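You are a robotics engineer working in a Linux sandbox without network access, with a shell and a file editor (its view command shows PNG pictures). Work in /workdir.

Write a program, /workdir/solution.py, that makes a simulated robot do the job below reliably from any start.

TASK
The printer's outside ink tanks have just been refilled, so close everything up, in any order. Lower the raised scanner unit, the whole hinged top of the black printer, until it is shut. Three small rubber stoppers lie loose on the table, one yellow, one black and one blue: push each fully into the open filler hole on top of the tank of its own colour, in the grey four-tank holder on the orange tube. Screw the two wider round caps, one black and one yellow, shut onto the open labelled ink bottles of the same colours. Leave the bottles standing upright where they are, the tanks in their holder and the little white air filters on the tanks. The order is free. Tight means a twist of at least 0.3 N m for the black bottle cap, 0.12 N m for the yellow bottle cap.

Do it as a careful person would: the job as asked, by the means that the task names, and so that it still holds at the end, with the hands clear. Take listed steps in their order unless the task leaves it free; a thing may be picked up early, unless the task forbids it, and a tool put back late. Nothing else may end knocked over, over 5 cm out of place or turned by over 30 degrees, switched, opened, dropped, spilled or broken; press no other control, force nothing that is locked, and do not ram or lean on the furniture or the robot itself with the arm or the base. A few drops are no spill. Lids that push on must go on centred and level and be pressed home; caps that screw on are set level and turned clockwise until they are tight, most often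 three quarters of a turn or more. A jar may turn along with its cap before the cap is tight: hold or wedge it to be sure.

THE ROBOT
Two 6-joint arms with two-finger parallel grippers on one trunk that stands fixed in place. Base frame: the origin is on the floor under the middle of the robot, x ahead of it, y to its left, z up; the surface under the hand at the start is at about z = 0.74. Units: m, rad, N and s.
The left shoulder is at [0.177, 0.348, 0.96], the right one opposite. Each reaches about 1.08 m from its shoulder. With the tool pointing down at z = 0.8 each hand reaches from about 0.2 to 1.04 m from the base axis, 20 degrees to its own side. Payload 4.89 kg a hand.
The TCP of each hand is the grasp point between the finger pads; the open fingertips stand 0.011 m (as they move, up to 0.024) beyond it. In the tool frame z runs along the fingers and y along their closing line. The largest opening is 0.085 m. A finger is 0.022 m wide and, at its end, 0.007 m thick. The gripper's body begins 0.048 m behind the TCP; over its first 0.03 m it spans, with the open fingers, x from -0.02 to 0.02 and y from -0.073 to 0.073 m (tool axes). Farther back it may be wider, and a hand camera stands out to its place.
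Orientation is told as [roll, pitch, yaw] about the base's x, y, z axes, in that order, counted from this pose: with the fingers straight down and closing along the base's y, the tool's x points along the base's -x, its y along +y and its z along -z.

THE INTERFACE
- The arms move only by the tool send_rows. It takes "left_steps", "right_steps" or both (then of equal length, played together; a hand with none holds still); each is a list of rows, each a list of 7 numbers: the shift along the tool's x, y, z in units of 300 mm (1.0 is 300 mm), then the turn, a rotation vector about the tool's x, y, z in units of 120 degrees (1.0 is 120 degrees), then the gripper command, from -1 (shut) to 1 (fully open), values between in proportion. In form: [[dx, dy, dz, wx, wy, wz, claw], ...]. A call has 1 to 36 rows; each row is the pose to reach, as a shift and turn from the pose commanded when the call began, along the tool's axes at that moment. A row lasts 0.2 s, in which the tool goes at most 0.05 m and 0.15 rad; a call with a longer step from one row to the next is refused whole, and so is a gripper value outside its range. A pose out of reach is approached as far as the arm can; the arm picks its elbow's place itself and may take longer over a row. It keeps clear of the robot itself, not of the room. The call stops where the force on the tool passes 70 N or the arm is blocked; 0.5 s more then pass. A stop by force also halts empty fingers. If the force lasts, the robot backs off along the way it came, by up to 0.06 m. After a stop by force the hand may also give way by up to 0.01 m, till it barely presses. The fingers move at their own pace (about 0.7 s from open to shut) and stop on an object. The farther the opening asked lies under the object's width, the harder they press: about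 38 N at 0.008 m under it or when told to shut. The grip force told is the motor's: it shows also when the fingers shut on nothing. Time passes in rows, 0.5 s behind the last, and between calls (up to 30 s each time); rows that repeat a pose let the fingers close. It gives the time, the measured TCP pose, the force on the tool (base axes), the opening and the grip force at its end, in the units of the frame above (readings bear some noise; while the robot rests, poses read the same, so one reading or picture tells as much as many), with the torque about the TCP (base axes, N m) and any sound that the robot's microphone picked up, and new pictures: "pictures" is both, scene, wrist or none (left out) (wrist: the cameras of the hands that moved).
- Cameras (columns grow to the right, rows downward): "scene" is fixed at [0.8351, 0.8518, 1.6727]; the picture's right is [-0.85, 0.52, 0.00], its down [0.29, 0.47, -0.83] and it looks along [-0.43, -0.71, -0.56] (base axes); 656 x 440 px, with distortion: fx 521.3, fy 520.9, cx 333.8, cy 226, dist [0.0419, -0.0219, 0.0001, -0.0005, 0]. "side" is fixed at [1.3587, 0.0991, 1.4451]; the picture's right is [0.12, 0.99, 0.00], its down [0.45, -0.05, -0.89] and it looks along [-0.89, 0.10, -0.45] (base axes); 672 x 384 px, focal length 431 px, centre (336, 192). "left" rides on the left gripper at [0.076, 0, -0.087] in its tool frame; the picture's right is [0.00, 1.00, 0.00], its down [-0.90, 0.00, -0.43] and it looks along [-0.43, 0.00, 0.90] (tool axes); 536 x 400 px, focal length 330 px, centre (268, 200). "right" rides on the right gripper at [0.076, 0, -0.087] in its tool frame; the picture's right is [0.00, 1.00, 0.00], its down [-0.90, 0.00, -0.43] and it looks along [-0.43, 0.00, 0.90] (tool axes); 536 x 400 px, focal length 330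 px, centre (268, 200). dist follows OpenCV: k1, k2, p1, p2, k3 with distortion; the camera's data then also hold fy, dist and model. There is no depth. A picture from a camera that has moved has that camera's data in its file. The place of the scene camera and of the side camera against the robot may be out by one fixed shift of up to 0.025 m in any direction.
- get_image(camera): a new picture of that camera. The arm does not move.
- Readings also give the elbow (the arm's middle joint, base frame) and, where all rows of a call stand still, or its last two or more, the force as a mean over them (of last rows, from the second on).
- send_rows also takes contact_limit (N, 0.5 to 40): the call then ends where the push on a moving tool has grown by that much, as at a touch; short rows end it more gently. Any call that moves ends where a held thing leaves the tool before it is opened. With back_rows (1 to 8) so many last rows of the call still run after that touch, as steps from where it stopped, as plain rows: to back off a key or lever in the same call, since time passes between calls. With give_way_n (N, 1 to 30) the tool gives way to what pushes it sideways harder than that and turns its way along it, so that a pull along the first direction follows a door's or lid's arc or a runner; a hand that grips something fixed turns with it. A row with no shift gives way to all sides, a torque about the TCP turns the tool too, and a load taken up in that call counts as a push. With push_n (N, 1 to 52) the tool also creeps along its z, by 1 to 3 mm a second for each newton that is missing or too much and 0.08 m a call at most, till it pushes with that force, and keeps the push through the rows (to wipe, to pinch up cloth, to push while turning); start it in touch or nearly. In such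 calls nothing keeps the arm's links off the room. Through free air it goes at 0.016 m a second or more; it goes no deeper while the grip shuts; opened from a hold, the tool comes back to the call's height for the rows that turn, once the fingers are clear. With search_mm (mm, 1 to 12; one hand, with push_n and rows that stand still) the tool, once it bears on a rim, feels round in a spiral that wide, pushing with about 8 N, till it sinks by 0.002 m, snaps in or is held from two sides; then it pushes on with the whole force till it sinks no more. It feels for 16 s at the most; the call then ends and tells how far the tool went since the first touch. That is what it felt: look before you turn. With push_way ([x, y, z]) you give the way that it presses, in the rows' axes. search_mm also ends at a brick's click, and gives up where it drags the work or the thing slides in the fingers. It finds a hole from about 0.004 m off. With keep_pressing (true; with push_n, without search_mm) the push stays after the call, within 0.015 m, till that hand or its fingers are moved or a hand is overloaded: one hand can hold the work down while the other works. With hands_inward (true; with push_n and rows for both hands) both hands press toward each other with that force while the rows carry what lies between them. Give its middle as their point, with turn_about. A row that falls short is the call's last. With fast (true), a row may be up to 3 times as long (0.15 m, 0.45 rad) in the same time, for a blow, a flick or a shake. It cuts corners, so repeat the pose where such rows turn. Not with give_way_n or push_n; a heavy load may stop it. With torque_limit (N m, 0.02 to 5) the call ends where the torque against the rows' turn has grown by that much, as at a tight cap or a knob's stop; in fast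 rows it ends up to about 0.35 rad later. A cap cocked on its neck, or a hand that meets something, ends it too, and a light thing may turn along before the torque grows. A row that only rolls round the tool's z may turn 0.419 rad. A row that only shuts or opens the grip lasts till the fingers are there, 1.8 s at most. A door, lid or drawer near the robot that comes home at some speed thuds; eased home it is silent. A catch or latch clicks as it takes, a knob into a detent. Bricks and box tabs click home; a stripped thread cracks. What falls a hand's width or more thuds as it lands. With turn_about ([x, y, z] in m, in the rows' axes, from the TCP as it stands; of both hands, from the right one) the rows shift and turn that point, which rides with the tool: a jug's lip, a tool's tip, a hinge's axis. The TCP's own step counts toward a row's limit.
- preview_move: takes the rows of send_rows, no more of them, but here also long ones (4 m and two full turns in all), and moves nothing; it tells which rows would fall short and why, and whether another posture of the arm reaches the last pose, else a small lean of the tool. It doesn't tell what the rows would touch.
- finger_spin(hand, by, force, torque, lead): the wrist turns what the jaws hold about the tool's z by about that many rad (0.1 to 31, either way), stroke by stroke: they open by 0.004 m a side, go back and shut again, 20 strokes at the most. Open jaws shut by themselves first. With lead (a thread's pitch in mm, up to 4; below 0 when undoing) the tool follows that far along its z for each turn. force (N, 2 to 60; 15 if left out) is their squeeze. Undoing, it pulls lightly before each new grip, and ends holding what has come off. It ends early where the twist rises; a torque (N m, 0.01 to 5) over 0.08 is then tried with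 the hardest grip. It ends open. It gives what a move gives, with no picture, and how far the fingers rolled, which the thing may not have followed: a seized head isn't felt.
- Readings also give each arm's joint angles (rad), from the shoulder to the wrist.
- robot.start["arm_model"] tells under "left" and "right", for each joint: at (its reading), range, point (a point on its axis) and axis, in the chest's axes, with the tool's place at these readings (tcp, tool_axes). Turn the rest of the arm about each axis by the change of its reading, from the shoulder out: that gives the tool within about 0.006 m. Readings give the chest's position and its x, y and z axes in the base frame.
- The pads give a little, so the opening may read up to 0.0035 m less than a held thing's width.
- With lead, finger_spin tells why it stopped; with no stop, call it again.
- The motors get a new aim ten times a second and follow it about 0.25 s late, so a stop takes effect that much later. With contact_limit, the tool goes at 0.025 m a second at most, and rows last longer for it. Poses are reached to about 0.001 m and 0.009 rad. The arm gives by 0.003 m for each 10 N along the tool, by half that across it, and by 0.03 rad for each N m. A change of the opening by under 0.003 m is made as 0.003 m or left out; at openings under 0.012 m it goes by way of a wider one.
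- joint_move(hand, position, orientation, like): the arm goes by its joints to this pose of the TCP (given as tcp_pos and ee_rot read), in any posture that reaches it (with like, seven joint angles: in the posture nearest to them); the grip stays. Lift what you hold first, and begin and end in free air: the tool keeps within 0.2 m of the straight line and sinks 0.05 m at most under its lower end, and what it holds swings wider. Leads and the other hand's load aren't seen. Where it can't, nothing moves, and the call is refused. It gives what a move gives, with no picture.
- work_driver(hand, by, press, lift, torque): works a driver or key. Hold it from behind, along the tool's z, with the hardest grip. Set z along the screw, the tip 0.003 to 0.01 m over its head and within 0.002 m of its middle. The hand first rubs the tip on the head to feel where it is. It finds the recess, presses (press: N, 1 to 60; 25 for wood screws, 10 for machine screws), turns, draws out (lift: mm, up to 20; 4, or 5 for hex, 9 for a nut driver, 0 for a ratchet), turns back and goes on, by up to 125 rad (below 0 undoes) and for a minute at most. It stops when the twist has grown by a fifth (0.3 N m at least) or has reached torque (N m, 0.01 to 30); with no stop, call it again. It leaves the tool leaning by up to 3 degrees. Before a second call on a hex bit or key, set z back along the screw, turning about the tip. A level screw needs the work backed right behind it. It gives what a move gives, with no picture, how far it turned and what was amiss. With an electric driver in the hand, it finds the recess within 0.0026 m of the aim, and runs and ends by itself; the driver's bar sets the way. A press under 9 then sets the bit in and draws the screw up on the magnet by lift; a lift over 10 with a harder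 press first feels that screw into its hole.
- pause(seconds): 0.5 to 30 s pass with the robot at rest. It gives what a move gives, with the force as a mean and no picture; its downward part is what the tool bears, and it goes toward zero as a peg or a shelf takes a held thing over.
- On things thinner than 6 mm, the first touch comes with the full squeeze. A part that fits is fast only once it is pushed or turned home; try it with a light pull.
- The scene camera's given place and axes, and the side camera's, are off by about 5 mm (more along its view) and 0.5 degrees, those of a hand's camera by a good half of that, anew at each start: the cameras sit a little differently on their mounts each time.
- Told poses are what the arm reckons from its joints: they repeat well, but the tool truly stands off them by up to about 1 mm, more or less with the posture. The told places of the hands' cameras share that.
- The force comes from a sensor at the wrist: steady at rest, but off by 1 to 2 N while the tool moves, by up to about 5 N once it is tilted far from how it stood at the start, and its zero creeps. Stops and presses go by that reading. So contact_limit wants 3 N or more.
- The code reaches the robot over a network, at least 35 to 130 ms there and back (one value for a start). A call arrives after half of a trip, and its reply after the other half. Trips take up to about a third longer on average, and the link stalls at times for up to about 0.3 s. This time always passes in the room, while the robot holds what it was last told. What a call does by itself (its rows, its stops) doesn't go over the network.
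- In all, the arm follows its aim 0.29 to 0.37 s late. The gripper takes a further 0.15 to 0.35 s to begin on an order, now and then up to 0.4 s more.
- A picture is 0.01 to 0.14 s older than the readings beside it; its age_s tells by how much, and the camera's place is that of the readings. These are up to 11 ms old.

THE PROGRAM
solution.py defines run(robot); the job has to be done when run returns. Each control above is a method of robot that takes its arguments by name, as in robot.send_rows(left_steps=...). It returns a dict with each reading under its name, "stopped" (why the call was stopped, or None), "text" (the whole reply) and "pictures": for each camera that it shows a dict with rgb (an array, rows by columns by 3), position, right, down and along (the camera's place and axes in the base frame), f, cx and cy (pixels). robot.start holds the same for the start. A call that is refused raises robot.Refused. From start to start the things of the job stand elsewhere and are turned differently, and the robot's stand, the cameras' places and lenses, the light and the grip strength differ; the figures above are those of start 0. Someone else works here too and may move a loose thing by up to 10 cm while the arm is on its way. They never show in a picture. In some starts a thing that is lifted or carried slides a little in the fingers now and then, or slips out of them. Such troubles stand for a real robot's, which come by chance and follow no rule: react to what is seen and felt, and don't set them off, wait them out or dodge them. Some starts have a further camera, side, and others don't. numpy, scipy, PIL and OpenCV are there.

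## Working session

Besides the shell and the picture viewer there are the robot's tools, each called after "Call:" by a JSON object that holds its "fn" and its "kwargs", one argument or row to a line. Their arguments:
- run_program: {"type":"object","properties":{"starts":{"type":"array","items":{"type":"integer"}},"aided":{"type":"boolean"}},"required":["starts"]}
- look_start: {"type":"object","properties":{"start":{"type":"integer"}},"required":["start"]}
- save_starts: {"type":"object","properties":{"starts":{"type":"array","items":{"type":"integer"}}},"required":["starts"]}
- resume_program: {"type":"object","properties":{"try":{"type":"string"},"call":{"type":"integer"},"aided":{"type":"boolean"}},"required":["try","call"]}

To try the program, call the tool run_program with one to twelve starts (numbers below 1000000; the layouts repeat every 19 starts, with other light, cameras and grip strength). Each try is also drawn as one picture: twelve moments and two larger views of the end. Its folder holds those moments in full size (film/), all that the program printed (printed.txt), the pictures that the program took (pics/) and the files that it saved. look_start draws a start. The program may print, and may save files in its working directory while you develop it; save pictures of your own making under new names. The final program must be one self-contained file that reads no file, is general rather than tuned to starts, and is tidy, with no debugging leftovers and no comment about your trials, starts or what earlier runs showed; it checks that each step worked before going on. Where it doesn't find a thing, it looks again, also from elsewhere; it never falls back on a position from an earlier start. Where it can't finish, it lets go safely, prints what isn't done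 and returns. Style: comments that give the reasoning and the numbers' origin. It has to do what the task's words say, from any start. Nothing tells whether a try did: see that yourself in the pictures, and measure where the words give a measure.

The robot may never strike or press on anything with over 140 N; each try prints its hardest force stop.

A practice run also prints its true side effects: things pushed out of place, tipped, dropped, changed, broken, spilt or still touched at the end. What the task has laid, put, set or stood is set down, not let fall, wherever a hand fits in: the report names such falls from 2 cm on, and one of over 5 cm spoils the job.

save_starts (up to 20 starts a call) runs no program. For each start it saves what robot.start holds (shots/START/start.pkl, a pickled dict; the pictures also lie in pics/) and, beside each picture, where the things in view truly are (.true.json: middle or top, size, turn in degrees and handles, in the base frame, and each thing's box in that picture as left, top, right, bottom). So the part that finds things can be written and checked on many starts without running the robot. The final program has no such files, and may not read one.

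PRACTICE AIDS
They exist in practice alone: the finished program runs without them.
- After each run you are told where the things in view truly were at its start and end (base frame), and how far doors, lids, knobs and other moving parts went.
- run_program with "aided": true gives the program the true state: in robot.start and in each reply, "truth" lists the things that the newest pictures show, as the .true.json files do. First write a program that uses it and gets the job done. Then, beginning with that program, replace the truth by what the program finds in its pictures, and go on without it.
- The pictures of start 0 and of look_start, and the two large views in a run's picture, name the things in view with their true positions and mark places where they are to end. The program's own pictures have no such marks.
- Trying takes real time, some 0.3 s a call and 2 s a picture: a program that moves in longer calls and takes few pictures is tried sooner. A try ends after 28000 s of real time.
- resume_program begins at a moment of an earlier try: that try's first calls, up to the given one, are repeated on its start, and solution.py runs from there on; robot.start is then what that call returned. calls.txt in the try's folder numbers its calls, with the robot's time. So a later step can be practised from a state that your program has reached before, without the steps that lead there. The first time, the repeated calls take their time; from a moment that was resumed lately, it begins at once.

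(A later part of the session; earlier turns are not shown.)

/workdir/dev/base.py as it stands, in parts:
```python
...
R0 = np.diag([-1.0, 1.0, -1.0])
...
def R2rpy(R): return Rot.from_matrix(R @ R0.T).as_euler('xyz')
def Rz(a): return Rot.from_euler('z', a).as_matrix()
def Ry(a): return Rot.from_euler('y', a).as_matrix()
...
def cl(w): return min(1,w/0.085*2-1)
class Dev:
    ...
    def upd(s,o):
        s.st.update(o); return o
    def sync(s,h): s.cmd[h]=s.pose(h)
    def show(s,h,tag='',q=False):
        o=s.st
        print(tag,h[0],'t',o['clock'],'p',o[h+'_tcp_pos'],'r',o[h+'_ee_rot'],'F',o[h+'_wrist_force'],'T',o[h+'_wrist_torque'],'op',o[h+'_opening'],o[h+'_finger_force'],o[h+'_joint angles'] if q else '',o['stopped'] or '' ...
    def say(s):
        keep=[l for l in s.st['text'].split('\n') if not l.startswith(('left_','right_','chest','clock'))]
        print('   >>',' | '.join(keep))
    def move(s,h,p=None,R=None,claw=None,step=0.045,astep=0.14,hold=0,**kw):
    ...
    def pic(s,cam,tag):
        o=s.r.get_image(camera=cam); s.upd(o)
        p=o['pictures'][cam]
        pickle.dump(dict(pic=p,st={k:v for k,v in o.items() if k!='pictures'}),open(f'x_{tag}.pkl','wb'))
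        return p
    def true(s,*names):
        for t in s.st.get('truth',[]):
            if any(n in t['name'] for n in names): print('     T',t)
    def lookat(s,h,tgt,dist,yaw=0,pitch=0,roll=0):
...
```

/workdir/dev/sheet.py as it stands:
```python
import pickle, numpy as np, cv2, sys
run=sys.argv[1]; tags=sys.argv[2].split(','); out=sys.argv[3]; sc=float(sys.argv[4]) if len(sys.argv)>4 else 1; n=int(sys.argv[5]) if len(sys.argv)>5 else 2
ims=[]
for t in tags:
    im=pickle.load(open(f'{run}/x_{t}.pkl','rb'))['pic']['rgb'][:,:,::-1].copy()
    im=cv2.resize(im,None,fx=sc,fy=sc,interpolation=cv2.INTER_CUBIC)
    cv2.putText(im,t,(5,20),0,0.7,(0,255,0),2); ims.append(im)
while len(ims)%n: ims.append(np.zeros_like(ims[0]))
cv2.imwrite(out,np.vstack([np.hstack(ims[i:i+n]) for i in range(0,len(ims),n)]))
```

```bash
cd /workdir; python3 - <<'E'
s=open('dev/base.py').read()
s=s.replace("""        print('   >>',' | '.join(keep))""","""        keep=[l for l in keep if l and 'joints allow' not in l and l!='taken']
        if keep: print('   >>',' | '.join(keep))""")
s=s.replace("""print('     T',t)""","""print('     T',t['name'],t['centre'],t.get('yaw'),t.get('tilt'),t.get('foot_top_z'),t.get('now',''))""")
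open('dev/base.py','w').write(s)
E
cat > dev/e4.py <<'E'
def run(robot):
    d=Dev(robot); h='left'
    for name,dst,yaw,out in (('black',(0.5085,-0.0525),-np.pi/4,(-1,-1)),('cyan',(0.5525,-0.0525),np.pi/4,(1,-1)),('yellow',(0.5085,-0.0075),np.pi/4,(-1,1))):
        p=np.array(dst)+np.array(out)*0.001
        R=Rz(yaw)@R0
        d.move(h,[*p,0.88],R,claw=-1)
        d.move(h,[*p,0.864],R)
        d.move(h,[*p,0.85],R,step=0.002,contact_limit=4); d.show(h,'touch'); d.say()
        c=d.cmd[h][0].copy()
        for k in range(1,8):
            d.move(h,c-[0,0,0.002*k],hold=1); d.show(h,'  %d'%k); d.say()
            if d.st[h+'_wrist_force'][2]>28: break
        d.move(h,[*p,0.88]); d.pic(h,name+'6'); d.true(name+' tank',name+' ink t','holder')
    d.move(h,[*p,0.93]);
    src=(0.31,0.15); dst=(0.431,0.138)
    d.move(h,[*src,0.93],R0,claw=cl(0.04))
    d.move(h,[*src,0.767],R0); d.pic(h,'c0')
    d.move(h,claw=-1); d.show(h,'grip'); d.pic(h,'c1'); d.true('yellow bottle cap')
    d.move(h,[*src,0.93]); 
    R=Rz(2.6)@R0
    d.move(h,[*dst,0.93],R); d.pic(h,'c2')
    d.move(h,[*dst,0.895],R); d.show(h,'above',True); d.pic(h,'c3'); d.true('yellow bottle cap','yellow ink b')
    d.move(h,[*dst,0.87],R,step=0.002,contact_limit=4); d.show(h,'touch'); d.say(); d.pic(h,'c4'); d.true('yellow bottle cap','yellow ink b')
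    d.move(h,hold=3,push_n=10); d.show(h,'push'); d.say()
    for k in range(10):
        d.move(h,R=Rz(-0.5)@d.cmd[h][1],push_n=10,torque_limit=0.4); d.show(h,'turn'); d.say(); d.pic(h,'t%d'%k); d.true('yellow bottle cap','yellow ink b')
E
cat dev/base.py dev/e4.py > solution.py; tail -3 runs/004_start0/calls.txt
```

```text
118 121.3 s send_rows
119 121.3 s get_image
120 122.2 s send_rows
```

Call:
{"fn": "resume_program", "kwargs": {
  "try": "004_start0",
  "call": 120,
  "aided": true
}}

```text
start 0: the program ran to its end; ended at 195 s after 70 calls; force stops 0; side effects: yellow bottle/cap is still touched; picture: runs/005_start0/film.png
truly, at the start (base frame, m): scanner unit middle [0.954, 0.239, 0.987], turned to 31.3 degrees (shut 0.0, open 50.0); cyan tank stopper middle [0.33, -0.05, 0.748], turned -90.0 degrees; cyan ink tank middle [0.552, -0.052, 0.782], turned -90.0 degrees; yellow tank stopper middle [0.37, 0.02, 0.748], turned -90.0 degrees; yellow ink tank middle [0.508, -0.008, 0.782], turned -90.0 degrees; black tank stopper middle [0.39, -0.11, 0.748], turned -90.0 degrees; black ink tank middle [0.507, -0.052, 0.782], turned -90.0 degrees; black ink bottle middle [0.435, -0.183, 0.801], turned -84.0 degrees; yellow ink bottle middle [0.431, 0.138, 0.801], turned -127.0 degrees; spray bottle trigger middle [0.555, 0.587, 0.965], turned to -0.0 degrees (shut 0.0, open 20.0)
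truly, at the end (base frame, m): scanner unit middle [0.954, 0.239, 0.987], turned to 31.3 degrees (shut 0.0, open 50.0); cyan tank stopper middle [0.554, -0.053, 0.825], turned -123.0 degrees; cyan ink tank middle [0.554, -0.053, 0.782], turned -89.0 degrees; yellow tank stopper middle [0.51, -0.009, 0.825], turned -132.0 degrees; yellow ink tank middle [0.51, -0.009, 0.782], turned -90.0 degrees; black tank stopper middle [0.51, -0.054, 0.825], turned -45.0 degrees; black ink tank middle [0.51, -0.054, 0.782], turned -90.0 degrees; black ink bottle middle [0.435, -0.183, 0.801], turned -84.0 degrees; yellow ink bottle middle [0.431, 0.138, 0.801], turned -165.0 degrees; yellow bottle cap middle [0.431, 0.138, 0.859], turned 127.0 degrees; ink tube middle [0.572, 0.107, 0.819]; air filter middle [0.522, -0.019, 0.83], turned -90.0 degrees; air filter middle [0.543, -0.019, 0.83], turned -90.0 degrees; magenta tank stopper middle [0.554, -0.009, 0.825], turned -90.0 degrees; air filter middle [0.522, -0.044, 0.83], turned -90.0 degrees; magenta ink tank middle [0.554, -0.009, 0.782], turned -90.0 degrees
truly, parts that move: scanner unit turns from 0 (shut) to 50 (open) degrees: 31.3 at the start, 31.3 to 31.3 on the way, 31.3 at the end; spray bottle trigger turns from 0 (shut) to 20 (open) degrees: -0 at the start, -0 to -0 on the way, -0 at the end; scan key slides from 0 (shut) to 1 (open) mm: -0 at the start, -0 to -0 on the way, -0 at the end; power key slides from 0 (shut) to 1 (open) mm: -0 at the start, -0 to -0 on the way, -0 at the end; copy key slides from 0 (shut) to 1 (open) mm: -0 at the start, -0 to -0 on the way, -0 at the end; computer power button slides from 0 (shut) to 2 (open) mm: -0 at the start, -0 to -0 on the way, -0 at the end
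38, 0.802] -127.0 0 [0.74, 0.863] 
     T yellow bottle cap [0.431, 0.138, 0.861] 25.0 0 [0.853, 0.869] 
turn l t 182.7 p [0.4306, 0.1374, 0.8778] r [-0.005, 0.001, 1.604] F [-0.5, 0.5, 11.0] T [0.09, 0.21, 0.04] op 0.0235 37.9  
     T yellow ink bottle [0.431, 0.138, 0.801] -128.0 0 [0.74, 0.863] 
     T yellow bottle cap [0.431, 0.138, 0.861] -4.0 0 [0.853, 0.869] 
turn l t 184.2 p [0.4303, 0.1376, 0.8775] r [-0.007, 0.002, 1.103] F [0.4, 0.1, 7.9] T [-0.03, 0.02, 0.03] op 0.0235 37.7  
     T yellow ink bottle [0.431, 0.138, 0.801] -128.0 0 [0.74, 0.863] 
     T yellow bottle cap [0.431, 0.138, 0.861] -32.0 0 [0.852, 0.869] 
turn l t 185.7 p [0.431, 0.1378, 0.8771] r [-0.004, 0.004, 0.603] F [-1.2, 0.8, 10.5] T [0.06, 0.11, 0.04] op 0.0235 37.6  
     T yellow ink bottle [0.431, 0.138, 0.801] -128.0 0 [0.74, 0.863] 
     T yellow bottle cap [0.431, 0.138, 0.86] -61.0 0 [0.852, 0.868] 
turn l t 187.3 p [0.4309, 0.138, 0.8768] r [-0.005, 0.003, 0.101] F [-0.8, 0.5, 8.0] T [0.05, 0.04, 0.02] op 0.0235 37.9  
     T yellow ink bottle [0.431, 0.138, 0.801] -128.0 0 [0.74, 0.863] 
     T yellow bottle cap [0.431, 0.138, 0.86] -90.0 0 [0.852, 0.868] 
turn l t 188.8 p [0.4308, 0.138, 0.8764] r [-0.007, 0.004, -0.398] F [-0.1, 1.0, 7.7] T [0.13, 0.02, 0.04] op 0.0235 37.6  
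     T yellow ink bottle [0.431, 0.138, 0.801] -128.0 0 [0.74, 0.863] 
     T yellow bottle cap [0.431, 0.138, 0.86] -118.0 0 [0.852, 0.868] 
turn l t 190.3 p [0.4305, 0.1381, 0.8761] r [-0.002, 0.0, -0.892] F [0.3, 0.2, 10.0] T [0.0, 0.08, 0.04] op 0.0235 37.7  
     T yellow ink bottle [0.431, 0.138, 0.801] -129.0 0 [0.74, 0.863] 
     T yellow bottle cap [0.431, 0.138, 0.859] -147.0 0 [0.851, 0.867] 
turn l t 191.8 p [0.4304, 0.1378, 0.8761] r [-0.002, 0.0, -1.398] F [0.2, 0.4, 7.8] T [0.09, 0.01, 0.02] op 0.0235 38.0  
     T yellow ink bottle [0.431, 0.138, 0.801] -129.0 0 [0.74, 0.863] 
     T yellow bottle cap [0.431, 0.138, 0.859] -176.0 0 [0.851, 0.867] 
turn l t 193.5 p [0.4303, 0.1379, 0.8758] r [-0.004, -0.002, -1.894] F [-1.0, 1.0, 11.1] T [0.08, 0.13, 0.07] op 0.0235 38.3  
     T yellow ink bottle [0.431, 0.138, 0.801] -138.0 0 [0.74, 0.863] 
     T yellow bottle cap [0.431, 0.138, 0.859] 156.0 0 [0.851, 0.867] 
turn l t 195.0 p [0.4302, 0.1379, 0.8758] r [-0.002, -0.002, -2.393] F [-1.0, 1.2, 10.9] T [0.06, 0.19, 0.06] op 0.0235 38.0  
     T yellow ink bottle [0.431, 0.138, 0.801] -165.0 0 [0.74, 0.863] 
     T yellow bottle cap [0.431, 0.138, 0.859] 127.0 0 [0.851, 0.867]
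```

```bash
cd /workdir; R=$(ls -d runs/* | tail -1); echo $R; cut -c1-260 $R/printed.txt
```

```text
runs/005_start0
touch l t 128.0 p [0.5081, -0.0535, 0.8581] r [0.0, 0.005, -0.784] F [0.4, 0.3, 1.9] T [-0.05, 0.04, 0.02] op 0.0 28.0  stopped in row 6 (left hand): the force on the tool changed by as much as was asked; the commanded pose now lies on the row's line, as far a
   >> stopped in row 6 (left hand): the force on the tool changed by as much as was asked; the commanded pose now lies on the row's line, as far along as the tool got
  1 l t 129.0 p [0.5082, -0.0538, 0.8578] r [0.0, 0.003, -0.784] F [0.1, 0.3, 4.5] T [-0.05, 0.03, 0.02] op 0.0 27.7  
  2 l t 130.1 p [0.5079, -0.0539, 0.8571] r [0.0, 0.002, -0.784] F [0.2, -0.7, 7.3] T [-0.02, 0.03, 0.01] op 0.0 27.5  
  3 l t 131.1 p [0.5083, -0.0542, 0.8566] r [0.0, 0.0, -0.784] F [-0.6, -0.3, 10.6] T [-0.02, 0.01, 0.02] op 0.0 28.3  
  4 l t 132.2 p [0.5084, -0.0541, 0.8564] r [0.0, -0.002, -0.784] F [-0.8, 0.5, 13.4] T [-0.02, -0.02, 0.01] op 0.0 28.1  
   >> heard: snap
  5 l t 133.3 p [0.5086, -0.0545, 0.8563] r [0.002, -0.003, -0.784] F [-1.0, 0.8, 17.2] T [-0.04, -0.02, 0.02] op 0.0 27.7  
  6 l t 134.3 p [0.5087, -0.0543, 0.8561] r [0.002, -0.005, -0.784] F [-1.2, 0.4, 22.3] T [-0.05, -0.04, 0.02] op 0.0 28.3  
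  7 l t 135.4 p [0.5091, -0.0546, 0.8558] r [0.002, -0.007, -0.783] F [-2.0, 1.5, 26.0] T [-0.09, -0.01, 0.01] op 0.0 27.4  
     T black tank stopper [0.509, -0.053, 0.825] -45.0 0 [0.816, 0.833] 
     T black ink tank [0.509, -0.053, 0.782] -90.0 0 [0.743, 0.822] 
     T ink tank holder [0.531, -0.03, 0.746] -90.0 0 [0.74, 0.752] 
touch l t 142.1 p [0.5534, -0.0538, 0.8583] r [0.001, 0.002, 0.777] F [0.2, -0.1, 1.4] T [-0.03, 0.0, 0.02] op 0.0 28.3  stopped in row 7 (left hand): the force on the tool changed by as much as was asked; the commanded pose now lies on the row's line, as far 
   >> stopped in row 7 (left hand): the force on the tool changed by as much as was asked; the commanded pose now lies on the row's line, as far along as the tool got
  1 l t 143.1 p [0.5535, -0.054, 0.858] r [0.0, 0.002, 0.777] F [-0.2, -0.1, 4.2] T [-0.03, -0.02, 0.01] op 0.0 28.0  
  2 l t 144.2 p [0.554, -0.0543, 0.8571] r [-0.002, 0.002, 0.777] F [0.0, -0.3, 7.1] T [-0.05, 0.01, 0.01] op 0.0 28.5  
  3 l t 145.3 p [0.5539, -0.0544, 0.8568] r [-0.003, 0.002, 0.777] F [0.2, -0.1, 9.8] T [-0.06, -0.01, 0.01] op 0.0 27.9  
  4 l t 146.3 p [0.5541, -0.0539, 0.8562] r [-0.003, 0.002, 0.777] F [-0.6, 1.0, 14.1] T [-0.08, 0.06, 0.01] op 0.0 27.7  
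   >> heard: snap
  5 l t 147.4 p [0.5543, -0.0541, 0.8561] r [-0.005, 0.002, 0.777] F [-0.4, 0.8, 16.7] T [-0.06, 0.08, 0.02] op 0.0 28.1  
  6 l t 148.4 p [0.5546, -0.0548, 0.8561] r [-0.007, 0.002, 0.777] F [-1.3, 1.3, 20.6] T [-0.1, 0.03, 0.01] op 0.0 28.0  
  7 l t 149.5 p [0.5546, -0.055, 0.856] r [-0.009, 0.002, 0.777] F [-0.8, 1.2, 24.6] T [-0.1, 0.08, 0.01] op 0.0 27.9  
     T cyan tank stopper [0.554, -0.052, 0.825] -123.0 0 [0.816, 0.833] 
     T cyan ink tank [0.554, -0.052, 0.782] -89.0 0 [0.743, 0.822] 
touch l t 154.1 p [0.5074, -0.0067, 0.8583] r [0.002, 0.002, 0.785] F [0.1, 0.1, 1.8] T [-0.01, 0.0, 0.02] op 0.0 27.7  stopped in row 6 (left hand): the force on the tool changed by as much as was asked; the commanded pose now lies on the row's line, as far a
   >> stopped in row 6 (left hand): the force on the tool changed by as much as was asked; the commanded pose now lies on the row's line, as far along as the tool got
  1 l t 155.2 p [0.5075, -0.0068, 0.8581] r [0.002, 0.002, 0.785] F [-0.4, 0.3, 4.5] T [0.01, -0.04, 0.02] op 0.0 27.8  
  2 l t 156.2 p [0.5073, -0.0063, 0.8572] r [0.0, 0.0, 0.785] F [0.0, 0.7, 7.3] T [0.04, 0.01, 0.03] op 0.0 27.9  
  3 l t 157.3 p [0.5077, -0.0064, 0.8568] r [0.0, 0.0, 0.785] F [-0.6, 1.0, 11.4] T [0.03, 0.03, 0.02] op 0.0 28.4  
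  4 l t 158.3 p [0.5077, -0.0066, 0.8563] r [-0.005, -0.002, 0.786] F [-0.2, 0.6, 13.9] T [0.01, 0.04, 0.02] op 0.0 27.5  
   >> heard: snap
  5 l t 159.4 p [0.5079, -0.0068, 0.8562] r [-0.007, -0.004, 0.786] F [-0.8, 1.1, 18.3] T [0.03, 0.05, 0.03] op 0.0 28.4  
  6 l t 160.5 p [0.5081, -0.0071, 0.8561] r [-0.007, -0.004, 0.786] F [-1.5, 1.4, 22.6] T [0.05, 0.02, 0.03] op 0.0 27.7  
  7 l t 161.5 p [0.5084, -0.0072, 0.8559] r [-0.008, -0.005, 0.786] F [-2.3, 1.9, 27.1] T [0.09, 0.05, 0.03] op 0.0 27.4  
     T yellow tank stopper [0.51, -0.009, 0.825] -132.0 0 [0.816, 0.833] 
     T yellow ink tank [0.51, -0.009, 0.782] -90.0 0 [0.743, 0.822] 
     T ink tank holder [0.531, -0.031, 0.746] -90.0 0 [0.74, 0.752] 
grip l t 168.4 p [0.3092, 0.1498, 0.7655] r [-0.004, -0.005, 0.005] F [0.4, -0.1, 0.4] T [-0.01, 0.05, 0.02] op 0.0235 37.6  
     T yellow bottle cap [0.31, 0.15, 0.748] -90.0 0 [0.74, 0.756] 
above l t 175.3 p [0.4294, 0.1383, 0.8938] r [-0.005, 0.007, 2.602] F [0.0, 0.0, 0.8] T [0.0, 0.0, 0.03] op 0.0235 38.1 [0.361, 0.094, 0.0, 2.162, 2.264, 1.574, 2.964] 
     T yellow ink bottle [0.431, 0.138, 0.801] -127.0 0 [0.74, 0.863] 
     T yellow bottle cap [0.43, 0.139, 0.877] 54.0 0 [0.869, 0.885] 
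touch l t 178.2 p [0.4304, 0.1378, 0.8786] r [-0.005, 0.007, 2.602] F [-0.1, 0.3, 1.0] T [-0.03, 0.06, 0.02] op 0.0235 37.7  stopped in row 11 (left hand): the force on the tool changed by as much as was asked; the commanded pose now lies on the row's line, as
   >> stopped in row 11 (left hand): the force on the tool changed by as much as was asked; the commanded pose now lies on the row's line, as far along as the tool got
     T yellow ink bottle [0.431, 0.138, 0.802] -127.0 0 [0.74, 0.863] 
     T yellow bottle cap [0.431, 0.138, 0.862] 54.0 0 [0.853, 0.87] 
push l t 179.7 p [0.4304, 0.1378, 0.8785] r [-0.005, 0.007, 2.602] F [0.1, 0.2, 8.3] T [-0.03, 0.14, 0.02] op 0.0235 37.7  
turn l t 181.1 p [0.4304, 0.1378, 0.8782] r [-0.005, 0.005, 2.107] F [0.4, -0.1, 10.0] T [0.02, 0.11, 0.04] op 0.0235 37.8  
     T yellow ink bottle [0.431, 0.138, 0.802] -127.0 0 [0.74, 0.863] 
     T yellow bottle cap [0.431, 0.138, 0.861] 25.0 0 [0.853, 0.869] 
turn l t 182.7 p [0.4306, 0.1374, 0.8778] r [-0.005, 0.001, 1.604] F [-0.5, 0.5, 11.0] T [0.09, 0.21, 0.04] op 0.0235 37.9  
     T yellow ink bottle [0.431, 0.138, 0.801] -128.0 0 [0.74, 0.863] 
     T yellow bottle cap [0.431, 0.138, 0.861] -4.0 0 [0.853, 0.869] 
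turn l t 184.2 p [0.4303, 0.1376, 0.8775] r [-0.007, 0.002, 1.103] F [0.4, 0.1, 7.9] T [-0.03, 0.02, 0.03] op 0.0235 37.7  
     T yellow ink bottle [0.431, 0.138, 0.801] -128.0 0 [0.74, 0.863] 
     T yellow bottle cap [0.431, 0.138, 0.861] -32.0 0 [0.852, 0.869] 
turn l t 185.7 p [0.431, 0.1378, 0.8771] r [-0.004, 0.004, 0.603] F [-1.2, 0.8, 10.5] T [0.06, 0.11, 0.04] op 0.0235 37.6  
     T yellow ink bottle [0.431, 0.138, 0.801] -128.0 0 [0.74, 0.863] 
     T yellow bottle cap [0.431, 0.138, 0.86] -61.0 0 [0.852, 0.868] 
turn l t 187.3 p [0.4309, 0.138, 0.8768] r [-0.005, 0.003, 0.101] F [-0.8, 0.5, 8.0] T [0.05, 0.04, 0.02] op 0.0235 37.9  
     T yellow ink bottle [0.431, 0.138, 0.801] -128.0 0 [0.74, 0.863] 
     T yellow bottle cap [0.431, 0.138, 0.86] -90.0 0 [0.852, 0.868] 
turn l t 188.8 p [0.4308, 0.138, 0.8764] r [-0.007, 0.004, -0.398] F [-0.1, 1.0, 7.7] T [0.13, 0.02, 0.04] op 0.0235 37.6  
     T yellow ink bottle [0.431, 0.138, 0.801] -128.0 0 [0.74, 0.863] 
     T yellow bottle cap [0.431, 0.138, 0.86] -118.0 0 [0.852, 0.868] 
turn l t 190.3 p [0.4305, 0.1381, 0.8761] r [-0.002, 0.0, -0.892] F [0.3, 0.2, 10.0] T [0.0, 0.08, 0.04] op 0.0235 37.7  
     T yellow ink bottle [0.431, 0.138, 0.801] -129.0 0 [0.74, 0.863] 
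     T yellow bottle cap [0.431, 0.138, 0.859] -147.0 0 [0.851, 0.867] 
turn l t 191.8 p [0.4304, 0.1378, 0.8761] r [-0.002, 0.0, -1.398] F [0.2, 0.4, 7.8] T [0.09, 0.01, 0.02] op 0.0235 38.0  
     T yellow ink bottle [0.431, 0.138, 0.801] -129.0 0 [0.74, 0.863] 
     T yellow bottle cap [0.431, 0.138, 0.859] -176.0 0 [0.851, 0.867] 
turn l t 193.5 p [0.4303, 0.1379, 0.8758] r [-0.004, -0.002, -1.894] F [-1.0, 1.0, 11.1] T [0.08, 0.13, 0.07] op 0.0235 38.3  
     T yellow ink bottle [0.431, 0.138, 0.801] -138.0 0 [0.74, 0.863] 
     T yellow bottle cap [0.431, 0.138, 0.859] 156.0 0 [0.851, 0.867] 
turn l t 195.0 p [0.4302, 0.1379, 0.8758] r [-0.002, -0.002, -2.393] F [-1.0, 1.2, 10.9] T [0.06, 0.19, 0.06] op 0.0235 38.0  
     T yellow ink bottle [0.431, 0.138, 0.801] -165.0 0 [0.74, 0.863] 
     T yellow bottle cap [0.431, 0.138, 0.859] 127.0 0 [0.851, 0.867] 
```

```bash
cd /workdir; cat > dev/kin.py <<'E'
import numpy as np
from scipy.spatial.transform import Rotation as Rot
def rod(a,t):
    K=np.array([[0,-a[2],a[1]],[a[2],0,-a[0]],[-a[1],a[0],0]]); return np.eye(3)+np.sin(t)*K+(1-np.cos(t))*K@K
class Kin:
    def __init__(s,start,h):
        m=start['arm_model'][h]; s.m=m; s.c=np.array(start['chest position'])
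        s.idx=[0,1,3,4,5,6]
        s.at=np.array(m['at'])[s.idx]; s.P=np.array(m['point'])[s.idx]+s.c; s.A=np.array(m['axis'])[s.idx]; s.A/=np.linalg.norm(s.A,axis=1)[:,None]
        s.rng=np.array(m['range'])[s.idx]; s.tcp=np.array(m['tcp'])+s.c; s.R=np.array(m['tool_axes']).T
    def fk(s,q):
        R=np.eye(3); t=np.zeros(3); P=[];A=[]
        for i in range(6):
            P.append(R@s.P[i]+t); A.append(R@s.A[i])
            r=rod(s.A[i],q[i]-s.at[i]); t=t+R@(s.P[i]-r@s.P[i]); R=R@r
        return R@s.tcp+t,R@s.R,np.array(P),np.array(A)
    def ik(s,p,R,q):
        q=np.array(q,float)
        for it in range(60):
            p0,R0,P,A=s.fk(q)
            e=np.r_[p-p0,Rot.from_matrix(R@R0.T).as_rotvec()*0.3]
            if np.linalg.norm(e)<1e-4: return q
            J=np.vstack([np.cross(A,p0-P).T,A.T*0.3])
            dq=J.T@np.linalg.solve(J@J.T+1e-4*np.eye(6),e)
            q+=dq*min(1,0.4/np.abs(dq).max())
        return None
def holdR(az,beta):
    z=np.array([np.cos(az)*np.cos(beta),np.sin(az)*np.cos(beta),-np.sin(beta)])
    y=np.array([-np.sin(az),np.cos(az),0]); return np.c_[np.cross(y,z),y,z]
E
cat > /tmp/t.py <<'E'
import sys; sys.path.insert(0,'dev')
from kin import *; import pickle
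np.set_printoptions(precision=3,suppress=True)
st=pickle.load(open('shots/0/start.pkl','rb'))
k=Kin(st,'left')
for az in (-1.5,-1.2,-0.9,-0.6,-0.3):
  for b in (0.52,):
    R=holdR(az,b)
    q=k.ik(np.array([0.435,-0.183,0.80]),R,[0.9,0.2,2.0,0.0,-1.57,3.0])
    print(az,b,q); print(k.fk(q)[2][2:5].ravel())
print(k.fk([0,0,1.57,1.57,1.57,0]))
print(k.fk([0,0,1.57,-0.5,-1.57,3.0])[:2])
E
python3 /tmp/t.py
```

```text
-1.5 0.52 [ 0.576  0.783  1.543 -0.005 -0.806  2.559]
[ 0.308  0.251  1.261  0.547  0.096  0.993  0.478 -0.011  0.993]
-1.2 0.52 [ 0.669  0.693  1.686  0.222 -1.116  2.858]
[ 0.269  0.246  1.287  0.481  0.078  1.004  0.402 -0.021  1.004]
-0.9 0.52 [ 0.792  0.673  1.713  0.293 -1.477  3.088]
[ 0.241  0.227  1.292  0.43   0.035  1.007  0.34  -0.054  1.007]
-0.6 0.52 [ 0.918  0.716  1.63   0.234 -1.846  3.304]
[ 0.224  0.194  1.28   0.394 -0.028  1.006  0.293 -0.105  1.006]
-0.3 0.52 [ 1.021  0.821  1.442  0.04  -2.181  3.553]
[ 0.216  0.151  1.25   0.374 -0.106  1.     0.266 -0.173  1.   ]
(array([0.552, 0.286, 1.143]), array([[-1.   ,  0.   ,  0.   ],
       [ 0.   ,  1.   , -0.001],
       [-0.   , -0.001, -1.   ]]), array([[0.06 , 0.42 , 0.96 ],
       [0.06 , 0.282, 0.96 ],
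       [0.06 , 0.413, 1.385],
       [0.452, 0.413, 1.385],
       [0.452, 0.286, 1.385],
       [0.552, 0.286, 1.285]]), array([[ 0.   ,  0.   , -1.   ],
       [ 0.   ,  1.   ,  0.   ],
       [ 0.   ,  1.   ,  0.   ],
       [-0.   , -1.   , -0.   ],
       [ 1.   , -0.   ,  0.   ],
       [-0.   ,  0.001,  1.   ]]))
(array([0.617, 0.286, 1.182]), array([[-0.474,  0.068,  0.878],
       [ 0.141,  0.99 , -0.001],
       [-0.869,  0.123, -0.479]]))
```

```bash
cd /workdir; cat > dev/e5.py <<'E'
def run(robot):
    d=Dev(robot); h='left'
    d.move('right',[0.30,-0.45,1.2],R0)
    d.move(h,[0.45,0.3,1.3],R0); d.pic(h,'p0')
    d.move(h,[0.6,0.24,1.33],Ry(-0.2)@R0); d.show(h,'v',1); d.pic(h,'p1')
    d.move(h,[0.72,0.24,1.28],Ry(-0.2)@R0); d.show(h,'v',1); d.pic(h,'p2')
    R=Ry(-0.6)@R0; tip=R[:,2]*0.024
    d.move(h,[0.74,0.24,1.22],R,claw=-1); d.pic(h,'p3')
    def arc(a,n=0.06,r=0.29): return np.array([1.075-r*np.cos(a)+n*np.sin(a),0.24,0.886+r*np.sin(a)+n*np.cos(a)])
    d.move(h,arc(np.radians(38))-tip,R); d.show(h,'pre',1); d.pic(h,'p4')
    d.move(h,arc(np.radians(28))-tip,R,step=0.004,contact_limit=3); d.show(h,'touch'); d.true('scanner')
    for a in range(30,-4,-2):
        d.move(h,arc(np.radians(a))-tip,R,step=0.005,hold=1); d.show(h,'a%d'%a); d.say(); d.pic('side','a%d'%a); d.true('scanner')
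        if d.st[h+'_wrist_force'][2]>25: break
    d.move(h,arc(0)-tip+[0,0,0.06],R); d.pic(h,'p5'); d.true('scanner')
    d.move(h,[0.6,0.24,1.2],R0,claw=1); d.pic(h,'p6')
    d.move(h,[0.45,0.3,1.25],R0)
    k=Kin(robot.start,h); Rh=holdR(-1.3,0.52); p=np.array([0.42,0.1,1.1])
    q=k.ik(p,Rh,[0.6,0.2,1.6,0.0,-1.0,2.6]); print(q)
    like=[float(x) for x in [q[0],q[1],0,*q[2:]]]
    try:
        o=d.upd(robot.joint_move(hand=h,position=[float(x) for x in p],orientation=[float(x) for x in R2rpy(Rh)],like=like)); d.show(h,'jm',1); d.say(); d.sync(h)
    except robot.Refused as e: print('refused',e)
    d.pic('scene','f1'); d.pic('side','f2'); d.pic(h,'f3')
E
cat dev/base.py dev/kin.py dev/e5.py > solution.py
```

```text
(no output)
```

Call:
{"fn": "run_program", "kwargs": {
  "starts": [0],
  "aided": true
}}

```text
start 0: the program ran to its end; ended at 48 s after 55 calls; force stops 0; side effects: none; picture: runs/006_start0/film.png
truly, at the start (base frame, m): scanner unit middle [0.954, 0.239, 0.987], turned to 31.3 degrees (shut 0.0, open 50.0); cyan tank stopper middle [0.33, -0.05, 0.748], turned -90.0 degrees; cyan ink tank middle [0.552, -0.052, 0.782], turned -90.0 degrees; yellow tank stopper middle [0.37, 0.02, 0.748], turned -90.0 degrees; yellow ink tank middle [0.508, -0.008, 0.782], turned -90.0 degrees; black tank stopper middle [0.39, -0.11, 0.748], turned -90.0 degrees; black ink tank middle [0.507, -0.052, 0.782], turned -90.0 degrees; black ink bottle middle [0.435, -0.183, 0.801], turned -84.0 degrees; yellow ink bottle middle [0.431, 0.138, 0.801], turned -127.0 degrees; spray bottle trigger middle [0.555, 0.587, 0.965], turned to -0.0 degrees (shut 0.0, open 20.0)
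truly, at the end (base frame, m): scanner unit middle [0.919, 0.239, 0.91], turned to 0.2 degrees (shut 0.0, open 50.0); cyan tank stopper middle [0.33, -0.05, 0.748], turned -90.0 degrees; cyan ink tank middle [0.552, -0.052, 0.782], turned -90.0 degrees; yellow tank stopper middle [0.37, 0.02, 0.748], turned -90.0 degrees; yellow ink tank middle [0.508, -0.008, 0.782], turned -90.0 degrees; black tank stopper middle [0.39, -0.11, 0.748], turned -90.0 degrees; black ink tank middle [0.507, -0.052, 0.782], turned -90.0 degrees; black ink bottle middle [0.435, -0.183, 0.801], turned -84.0 degrees; yellow ink bottle middle [0.431, 0.138, 0.801], turned -127.0 degrees; air filter middle [0.519, -0.018, 0.83], turned -90.0 degrees; ink tube middle [0.573, 0.108, 0.825]; air filter middle [0.541, -0.018, 0.83], turned -90.0 degrees; air filter middle [0.519, -0.042, 0.83], turned -90.0 degrees; magenta tank stopper middle [0.552, -0.008, 0.825], turned -90.0 degrees; air filter middle [0.541, -0.042, 0.83], turned -90.0 degrees; magenta ink tank middle [0.552, -0.008, 0.782], turned -90.0 degrees
truly, parts that move: scanner unit turns from 0 (shut) to 50 (open) degrees: 31.3 at the start, -0 to 31.3 on the way, 0.2 at the end; spray bottle trigger turns from 0 (shut) to 20 (open) degrees: -0 at the start, -0 to -0 on the way, -0 at the end; document lid turns from 0 (shut) to 100 (open) degrees: -0 at the start, -0 to -0 on the way, -0 at the end; minus key slides from 0 (shut) to 1 (open) mm: -0 at the start, -0 to -0 on the way, -0 at the end; plus key slides from 0 (shut) to 1 (open) mm: -0 at the start, -0 to -0 on the way, -0 at the end; copy key slides from 0 (shut) to 1 (open) mm: -0 at the start, -0 to -0 on the way, -0 at the end; test key slides from 0 (shut) to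 1 (open) mm: -0 at the start, -0 to -0 on the way, -0 at the end; clean key slides from 0 (shut) to 1 (open) mm: -0 at the start, -0 to -0 on the way, -0 at the end
0.966] None None None 21.8
a20 l t 23.6 p [0.8096, 0.2398, 1.0623] r [0.002, -0.6, -0.002] F [2.1, 1.4, 1.3] T [-0.26, 0.06, -0.12] op 0.0 28.0  
     T scanner unit [0.936, 0.239, 0.961] None None None 19.9
a18 l t 25.2 p [0.8046, 0.2397, 1.0535] r [0.003, -0.6, -0.002] F [1.9, 2.4, 1.8] T [-0.19, 0.08, -0.11] op 0.0 28.5  
     T scanner unit [0.933, 0.239, 0.956] None None None 17.9
a16 l t 26.7 p [0.7996, 0.2399, 1.0445] r [0.002, -0.599, -0.002] F [1.6, 1.1, 1.6] T [-0.23, 0.1, -0.1] op 0.0 27.7  
     T scanner unit [0.931, 0.239, 0.952] None None None 16.0
a14 l t 28.2 p [0.7943, 0.2402, 1.0346] r [0.002, -0.599, -0.002] F [1.7, 1.5, 0.7] T [-0.25, 0.1, -0.12] op 0.0 28.2  
     T scanner unit [0.929, 0.239, 0.946] None None None 13.9
a12 l t 29.7 p [0.7898, 0.2401, 1.0256] r [0.004, -0.599, -0.002] F [2.0, 2.3, 1.0] T [-0.26, 0.1, -0.14] op 0.0 28.2  
     T scanner unit [0.927, 0.239, 0.941] None None None 12.0
a10 l t 31.2 p [0.7862, 0.2398, 1.0161] r [0.004, -0.599, -0.002] F [1.0, 1.7, 1.1] T [-0.23, 0.05, -0.12] op 0.0 28.2  
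     T scanner unit [0.925, 0.239, 0.937] None None None 10.1
a8 l t 32.7 p [0.7823, 0.2393, 1.0059] r [0.004, -0.599, -0.002] F [1.6, 1.9, 0.6] T [-0.25, 0.15, -0.11] op 0.0 30.6  
     T scanner unit [0.923, 0.239, 0.931] None None None 8.0
a6 l t 34.3 p [0.7793, 0.2403, 0.9961] r [0.004, -0.599, -0.002] F [1.2, 1.9, 0.0] T [-0.24, 0.05, -0.12] op 0.0 30.9  
   >> heard: thud
     T scanner unit [0.919, 0.239, 0.91] None None None 0.3
a4 l t 35.8 p [0.7766, 0.24, 0.9866] r [0.004, -0.599, -0.002] F [1.2, 2.0, 0.0] T [-0.25, 0.07, -0.13] op 0.0 30.9  
     T scanner unit [0.919, 0.239, 0.91] None None None 0.3
a2 l t 37.3 p [0.7739, 0.2403, 0.976] r [0.004, -0.599, -0.002] F [1.2, 2.0, 0.5] T [-0.28, 0.08, -0.13] op 0.0 30.1  
     T scanner unit [0.919, 0.239, 0.91] None None None 0.3
a0 l t 38.8 p [0.7714, 0.2404, 0.9666] r [0.004, -0.599, -0.002] F [1.1, 1.7, 0.4] T [-0.21, 0.05, -0.11] op 0.0 27.6  
     T scanner unit [0.919, 0.239, 0.91] None None None 0.4
a-2 l t 40.4 p [0.7705, 0.2399, 0.9645] r [0.003, -0.616, -0.002] F [5.4, 2.7, 16.4] T [-0.2, -0.05, -0.11] op 0.0 27.5  
     T scanner unit [0.918, 0.239, 0.909] None None None -0.0
     T scanner unit [0.919, 0.239, 0.91] None None None 0.2
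[-0.0546  0.0482  1.8583 -0.8764 -0.5594  1.9873]
jm l t 48.3 p [0.4199, 0.0999, 1.0993] r [-0.005, -1.052, -1.293] F [1.9, 2.5, 1.4] T [-0.09, 0.17, -0.33] op 0.0853 0.0 [-0.054, 0.047, 0.0, 1.861, -0.873, -0.559, 1.991]
```

```bash
cd /workdir; R=$(ls -d runs/* | tail -1); echo $R; cut -c1-200 $R/printed.txt | sed 's/ r \[.*\] F/ F/; s/ T \[.*//' 
```

```text
runs/006_start0
v l t 6.3 p [0.5993, 0.2396, 1.3307] F [0.2, 0.7, 0.4]
v l t 7.6 p [0.7198, 0.2397, 1.2813] F [0.3, 0.1, 0.1]
pre l t 11.1 p [0.8701, 0.239, 1.1325] F [0.8, 2.3, 0.2]
touch l t 14.4 p [0.8334, 0.2394, 1.0956] F [2.5, 2.2, 0.7]
     T scanner unit [0.947, 0.239, 0.979] None None None 27.7
a30 l t 15.9 p [0.8402, 0.2403, 1.103] F [1.0, 2.0, -0.7]
     T scanner unit [0.947, 0.239, 0.979] None None None 27.6
a28 l t 17.4 p [0.8334, 0.2394, 1.096] F [1.7, 2.4, 0.0]
     T scanner unit [0.947, 0.239, 0.979] None None None 27.6
a26 l t 18.9 p [0.8275, 0.2397, 1.0876] F [2.2, 2.3, 1.2]
     T scanner unit [0.944, 0.239, 0.975] None None None 25.7
a24 l t 20.6 p [0.821, 0.2396, 1.0791] F [1.9, 1.6, 1.6]
     T scanner unit [0.941, 0.239, 0.97] None None None 23.7
a22 l t 22.1 p [0.8147, 0.2397, 1.071] F [2.4, 2.4, 1.0]
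     T scanner unit [0.938, 0.239, 0.966] None None None 21.8
a20 l t 23.6 p [0.8096, 0.2398, 1.0623] F [2.1, 1.4, 1.3]
     T scanner unit [0.936, 0.239, 0.961] None None None 19.9
a18 l t 25.2 p [0.8046, 0.2397, 1.0535] F [1.9, 2.4, 1.8]
     T scanner unit [0.933, 0.239, 0.956] None None None 17.9
a16 l t 26.7 p [0.7996, 0.2399, 1.0445] F [1.6, 1.1, 1.6]
     T scanner unit [0.931, 0.239, 0.952] None None None 16.0
a14 l t 28.2 p [0.7943, 0.2402, 1.0346] F [1.7, 1.5, 0.7]
     T scanner unit [0.929, 0.239, 0.946] None None None 13.9
a12 l t 29.7 p [0.7898, 0.2401, 1.0256] F [2.0, 2.3, 1.0]
     T scanner unit [0.927, 0.239, 0.941] None None None 12.0
a10 l t 31.2 p [0.7862, 0.2398, 1.0161] F [1.0, 1.7, 1.1]
     T scanner unit [0.925, 0.239, 0.937] None None None 10.1
a8 l t 32.7 p [0.7823, 0.2393, 1.0059] F [1.6, 1.9, 0.6]
     T scanner unit [0.923, 0.239, 0.931] None None None 8.0
a6 l t 34.3 p [0.7793, 0.2403, 0.9961] F [1.2, 1.9, 0.0]
   >> heard: thud
     T scanner unit [0.919, 0.239, 0.91] None None None 0.3
a4 l t 35.8 p [0.7766, 0.24, 0.9866] F [1.2, 2.0, 0.0]
     T scanner unit [0.919, 0.239, 0.91] None None None 0.3
a2 l t 37.3 p [0.7739, 0.2403, 0.976] F [1.2, 2.0, 0.5]
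     T scanner unit [0.919, 0.239, 0.91] None None None 0.3
a0 l t 38.8 p [0.7714, 0.2404, 0.9666] F [1.1, 1.7, 0.4]
     T scanner unit [0.919, 0.239, 0.91] None None None 0.4
a-2 l t 40.4 p [0.7705, 0.2399, 0.9645] F [5.4, 2.7, 16.4]
     T scanner unit [0.918, 0.239, 0.909] None None None -0.0
     T scanner unit [0.919, 0.239, 0.91] None None None 0.2
[-0.0546  0.0482  1.8583 -0.8764 -0.5594  1.9873]
jm l t 48.3 p [0.4199, 0.0999, 1.0993] F [1.9, 2.5, 1.4]
```

```bash
cd /workdir; R=runs/006_start0; python3 dev/sheet.py $R p0,p1,p2,p3,p5,p6 v/a.png 1.0 3; python3 - <<'E'
import pickle,cv2,numpy as np
R='runs/006_start0'
a=[pickle.load(open(f'{R}/x_{t}.pkl','rb'))['pic']['rgb'][:,:,::-1] for t in ('f1','f2')]
a=[cv2.resize(x,None,fx=600/x.shape[0],fy=600/x.shape[0],interpolation=cv2.INTER_CUBIC) for x in a]
im=np.hstack(a); im=(255*(im/255.)**0.6).astype(np.uint8)
cv2.imwrite('v/b.png',im)
E
```

```text
(no output)
```

View /workdir/v/a.png

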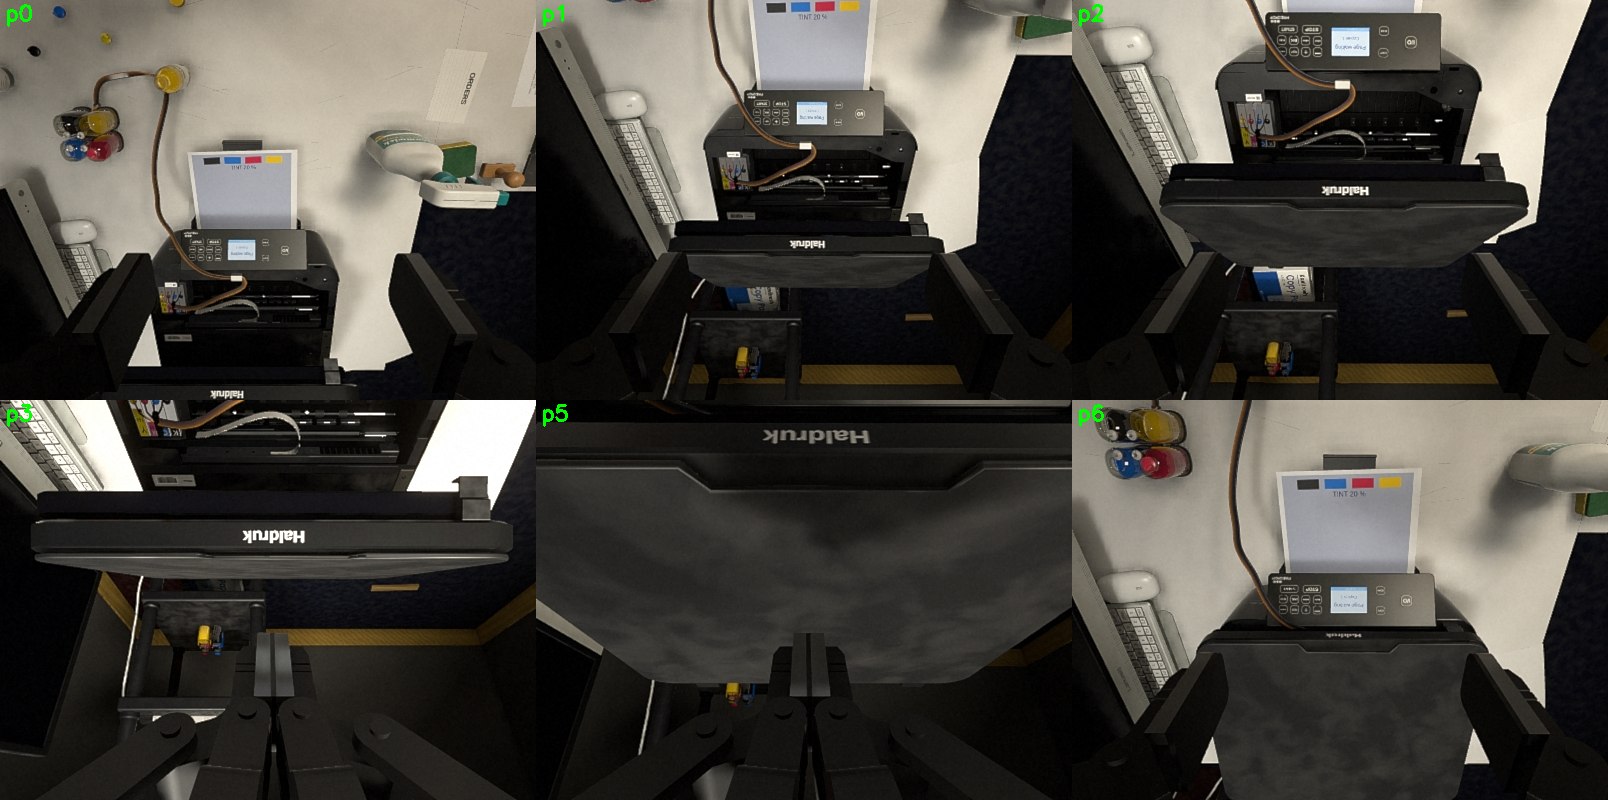

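View /workdir/v/b.png

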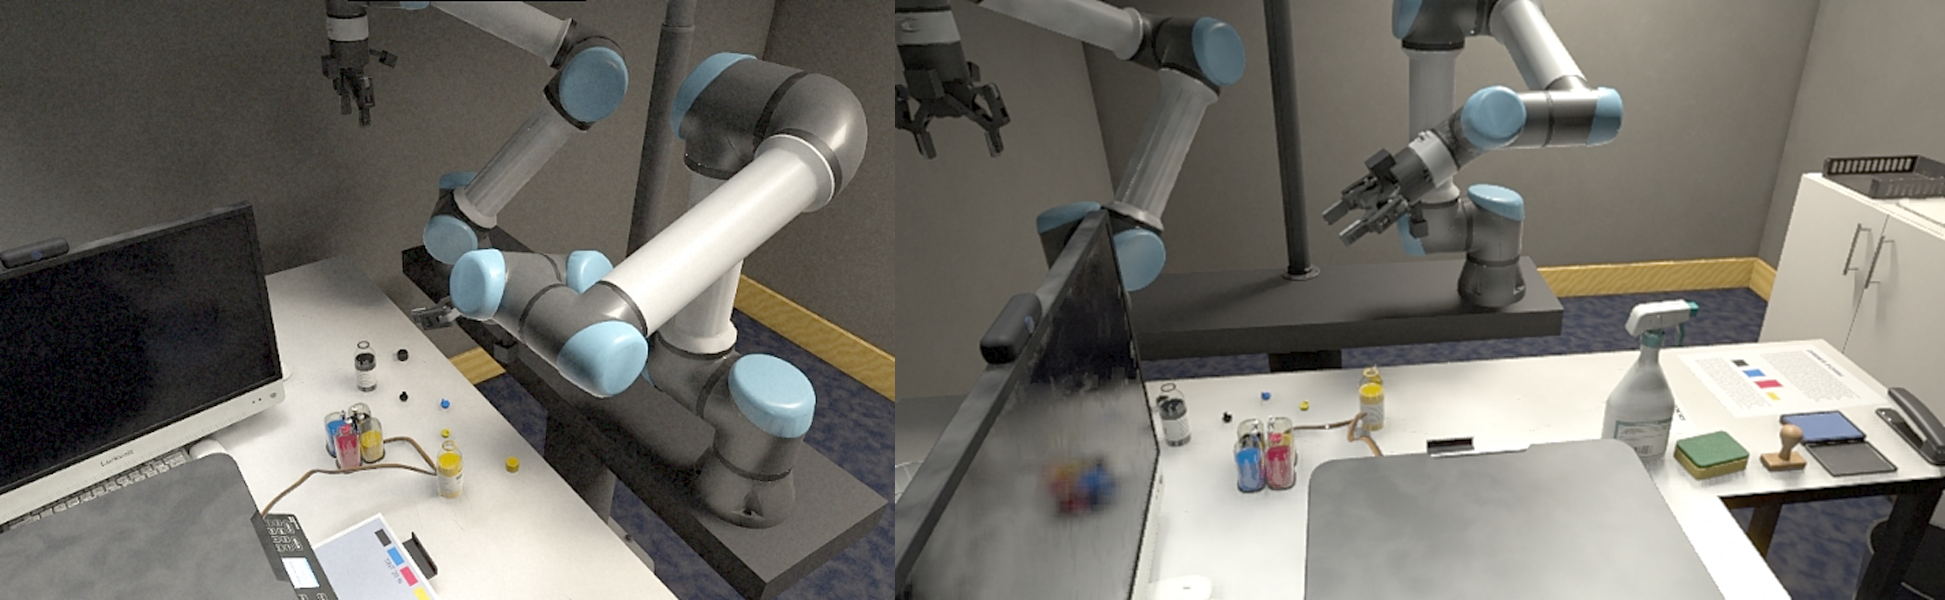

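```bash
cd /workdir; cat > dev/e6.py <<'E'
def run(robot):
    d=Dev(robot); h='left'
    # left gripper level, pointing -y, rolled so that its x is horizontal
    R1=holdR(-np.pi/2,0.25)
    Rr=R1@Rz(-np.pi/2)
    d.move(h,[0.36,0.15,1.0],R1,claw=cl(0.024)); 
    d.move(h,[0.36,0.15,0.98],Rr); d.show(h,'l',1)
    d.move('right',[0.36,-0.1,1.3],Rz(np.pi/2)@R0)
    d.move('right',[0.36,0.12,1.22],Rz(np.pi/2)@R0); d.show('right','r',1); d.pic('right','g1')
    d.move(h,[0.36,0.15,0.98],R1); d.show(h,'l',1); d.pic('right','g2')
    d.move(h,claw=cl(0.06),hold=4); d.pic('right','g3')
    d.move(h,claw=-1,hold=4); d.pic('right','g4')
E
cat dev/base.py dev/kin.py dev/e6.py > solution.py; tail -5 runs/006_start0/calls.txt
```

```text
51 45.0 s send_rows
52 48.3 s joint_move
53 48.3 s get_image
54 48.4 s get_image
55 48.5 s get_image
```

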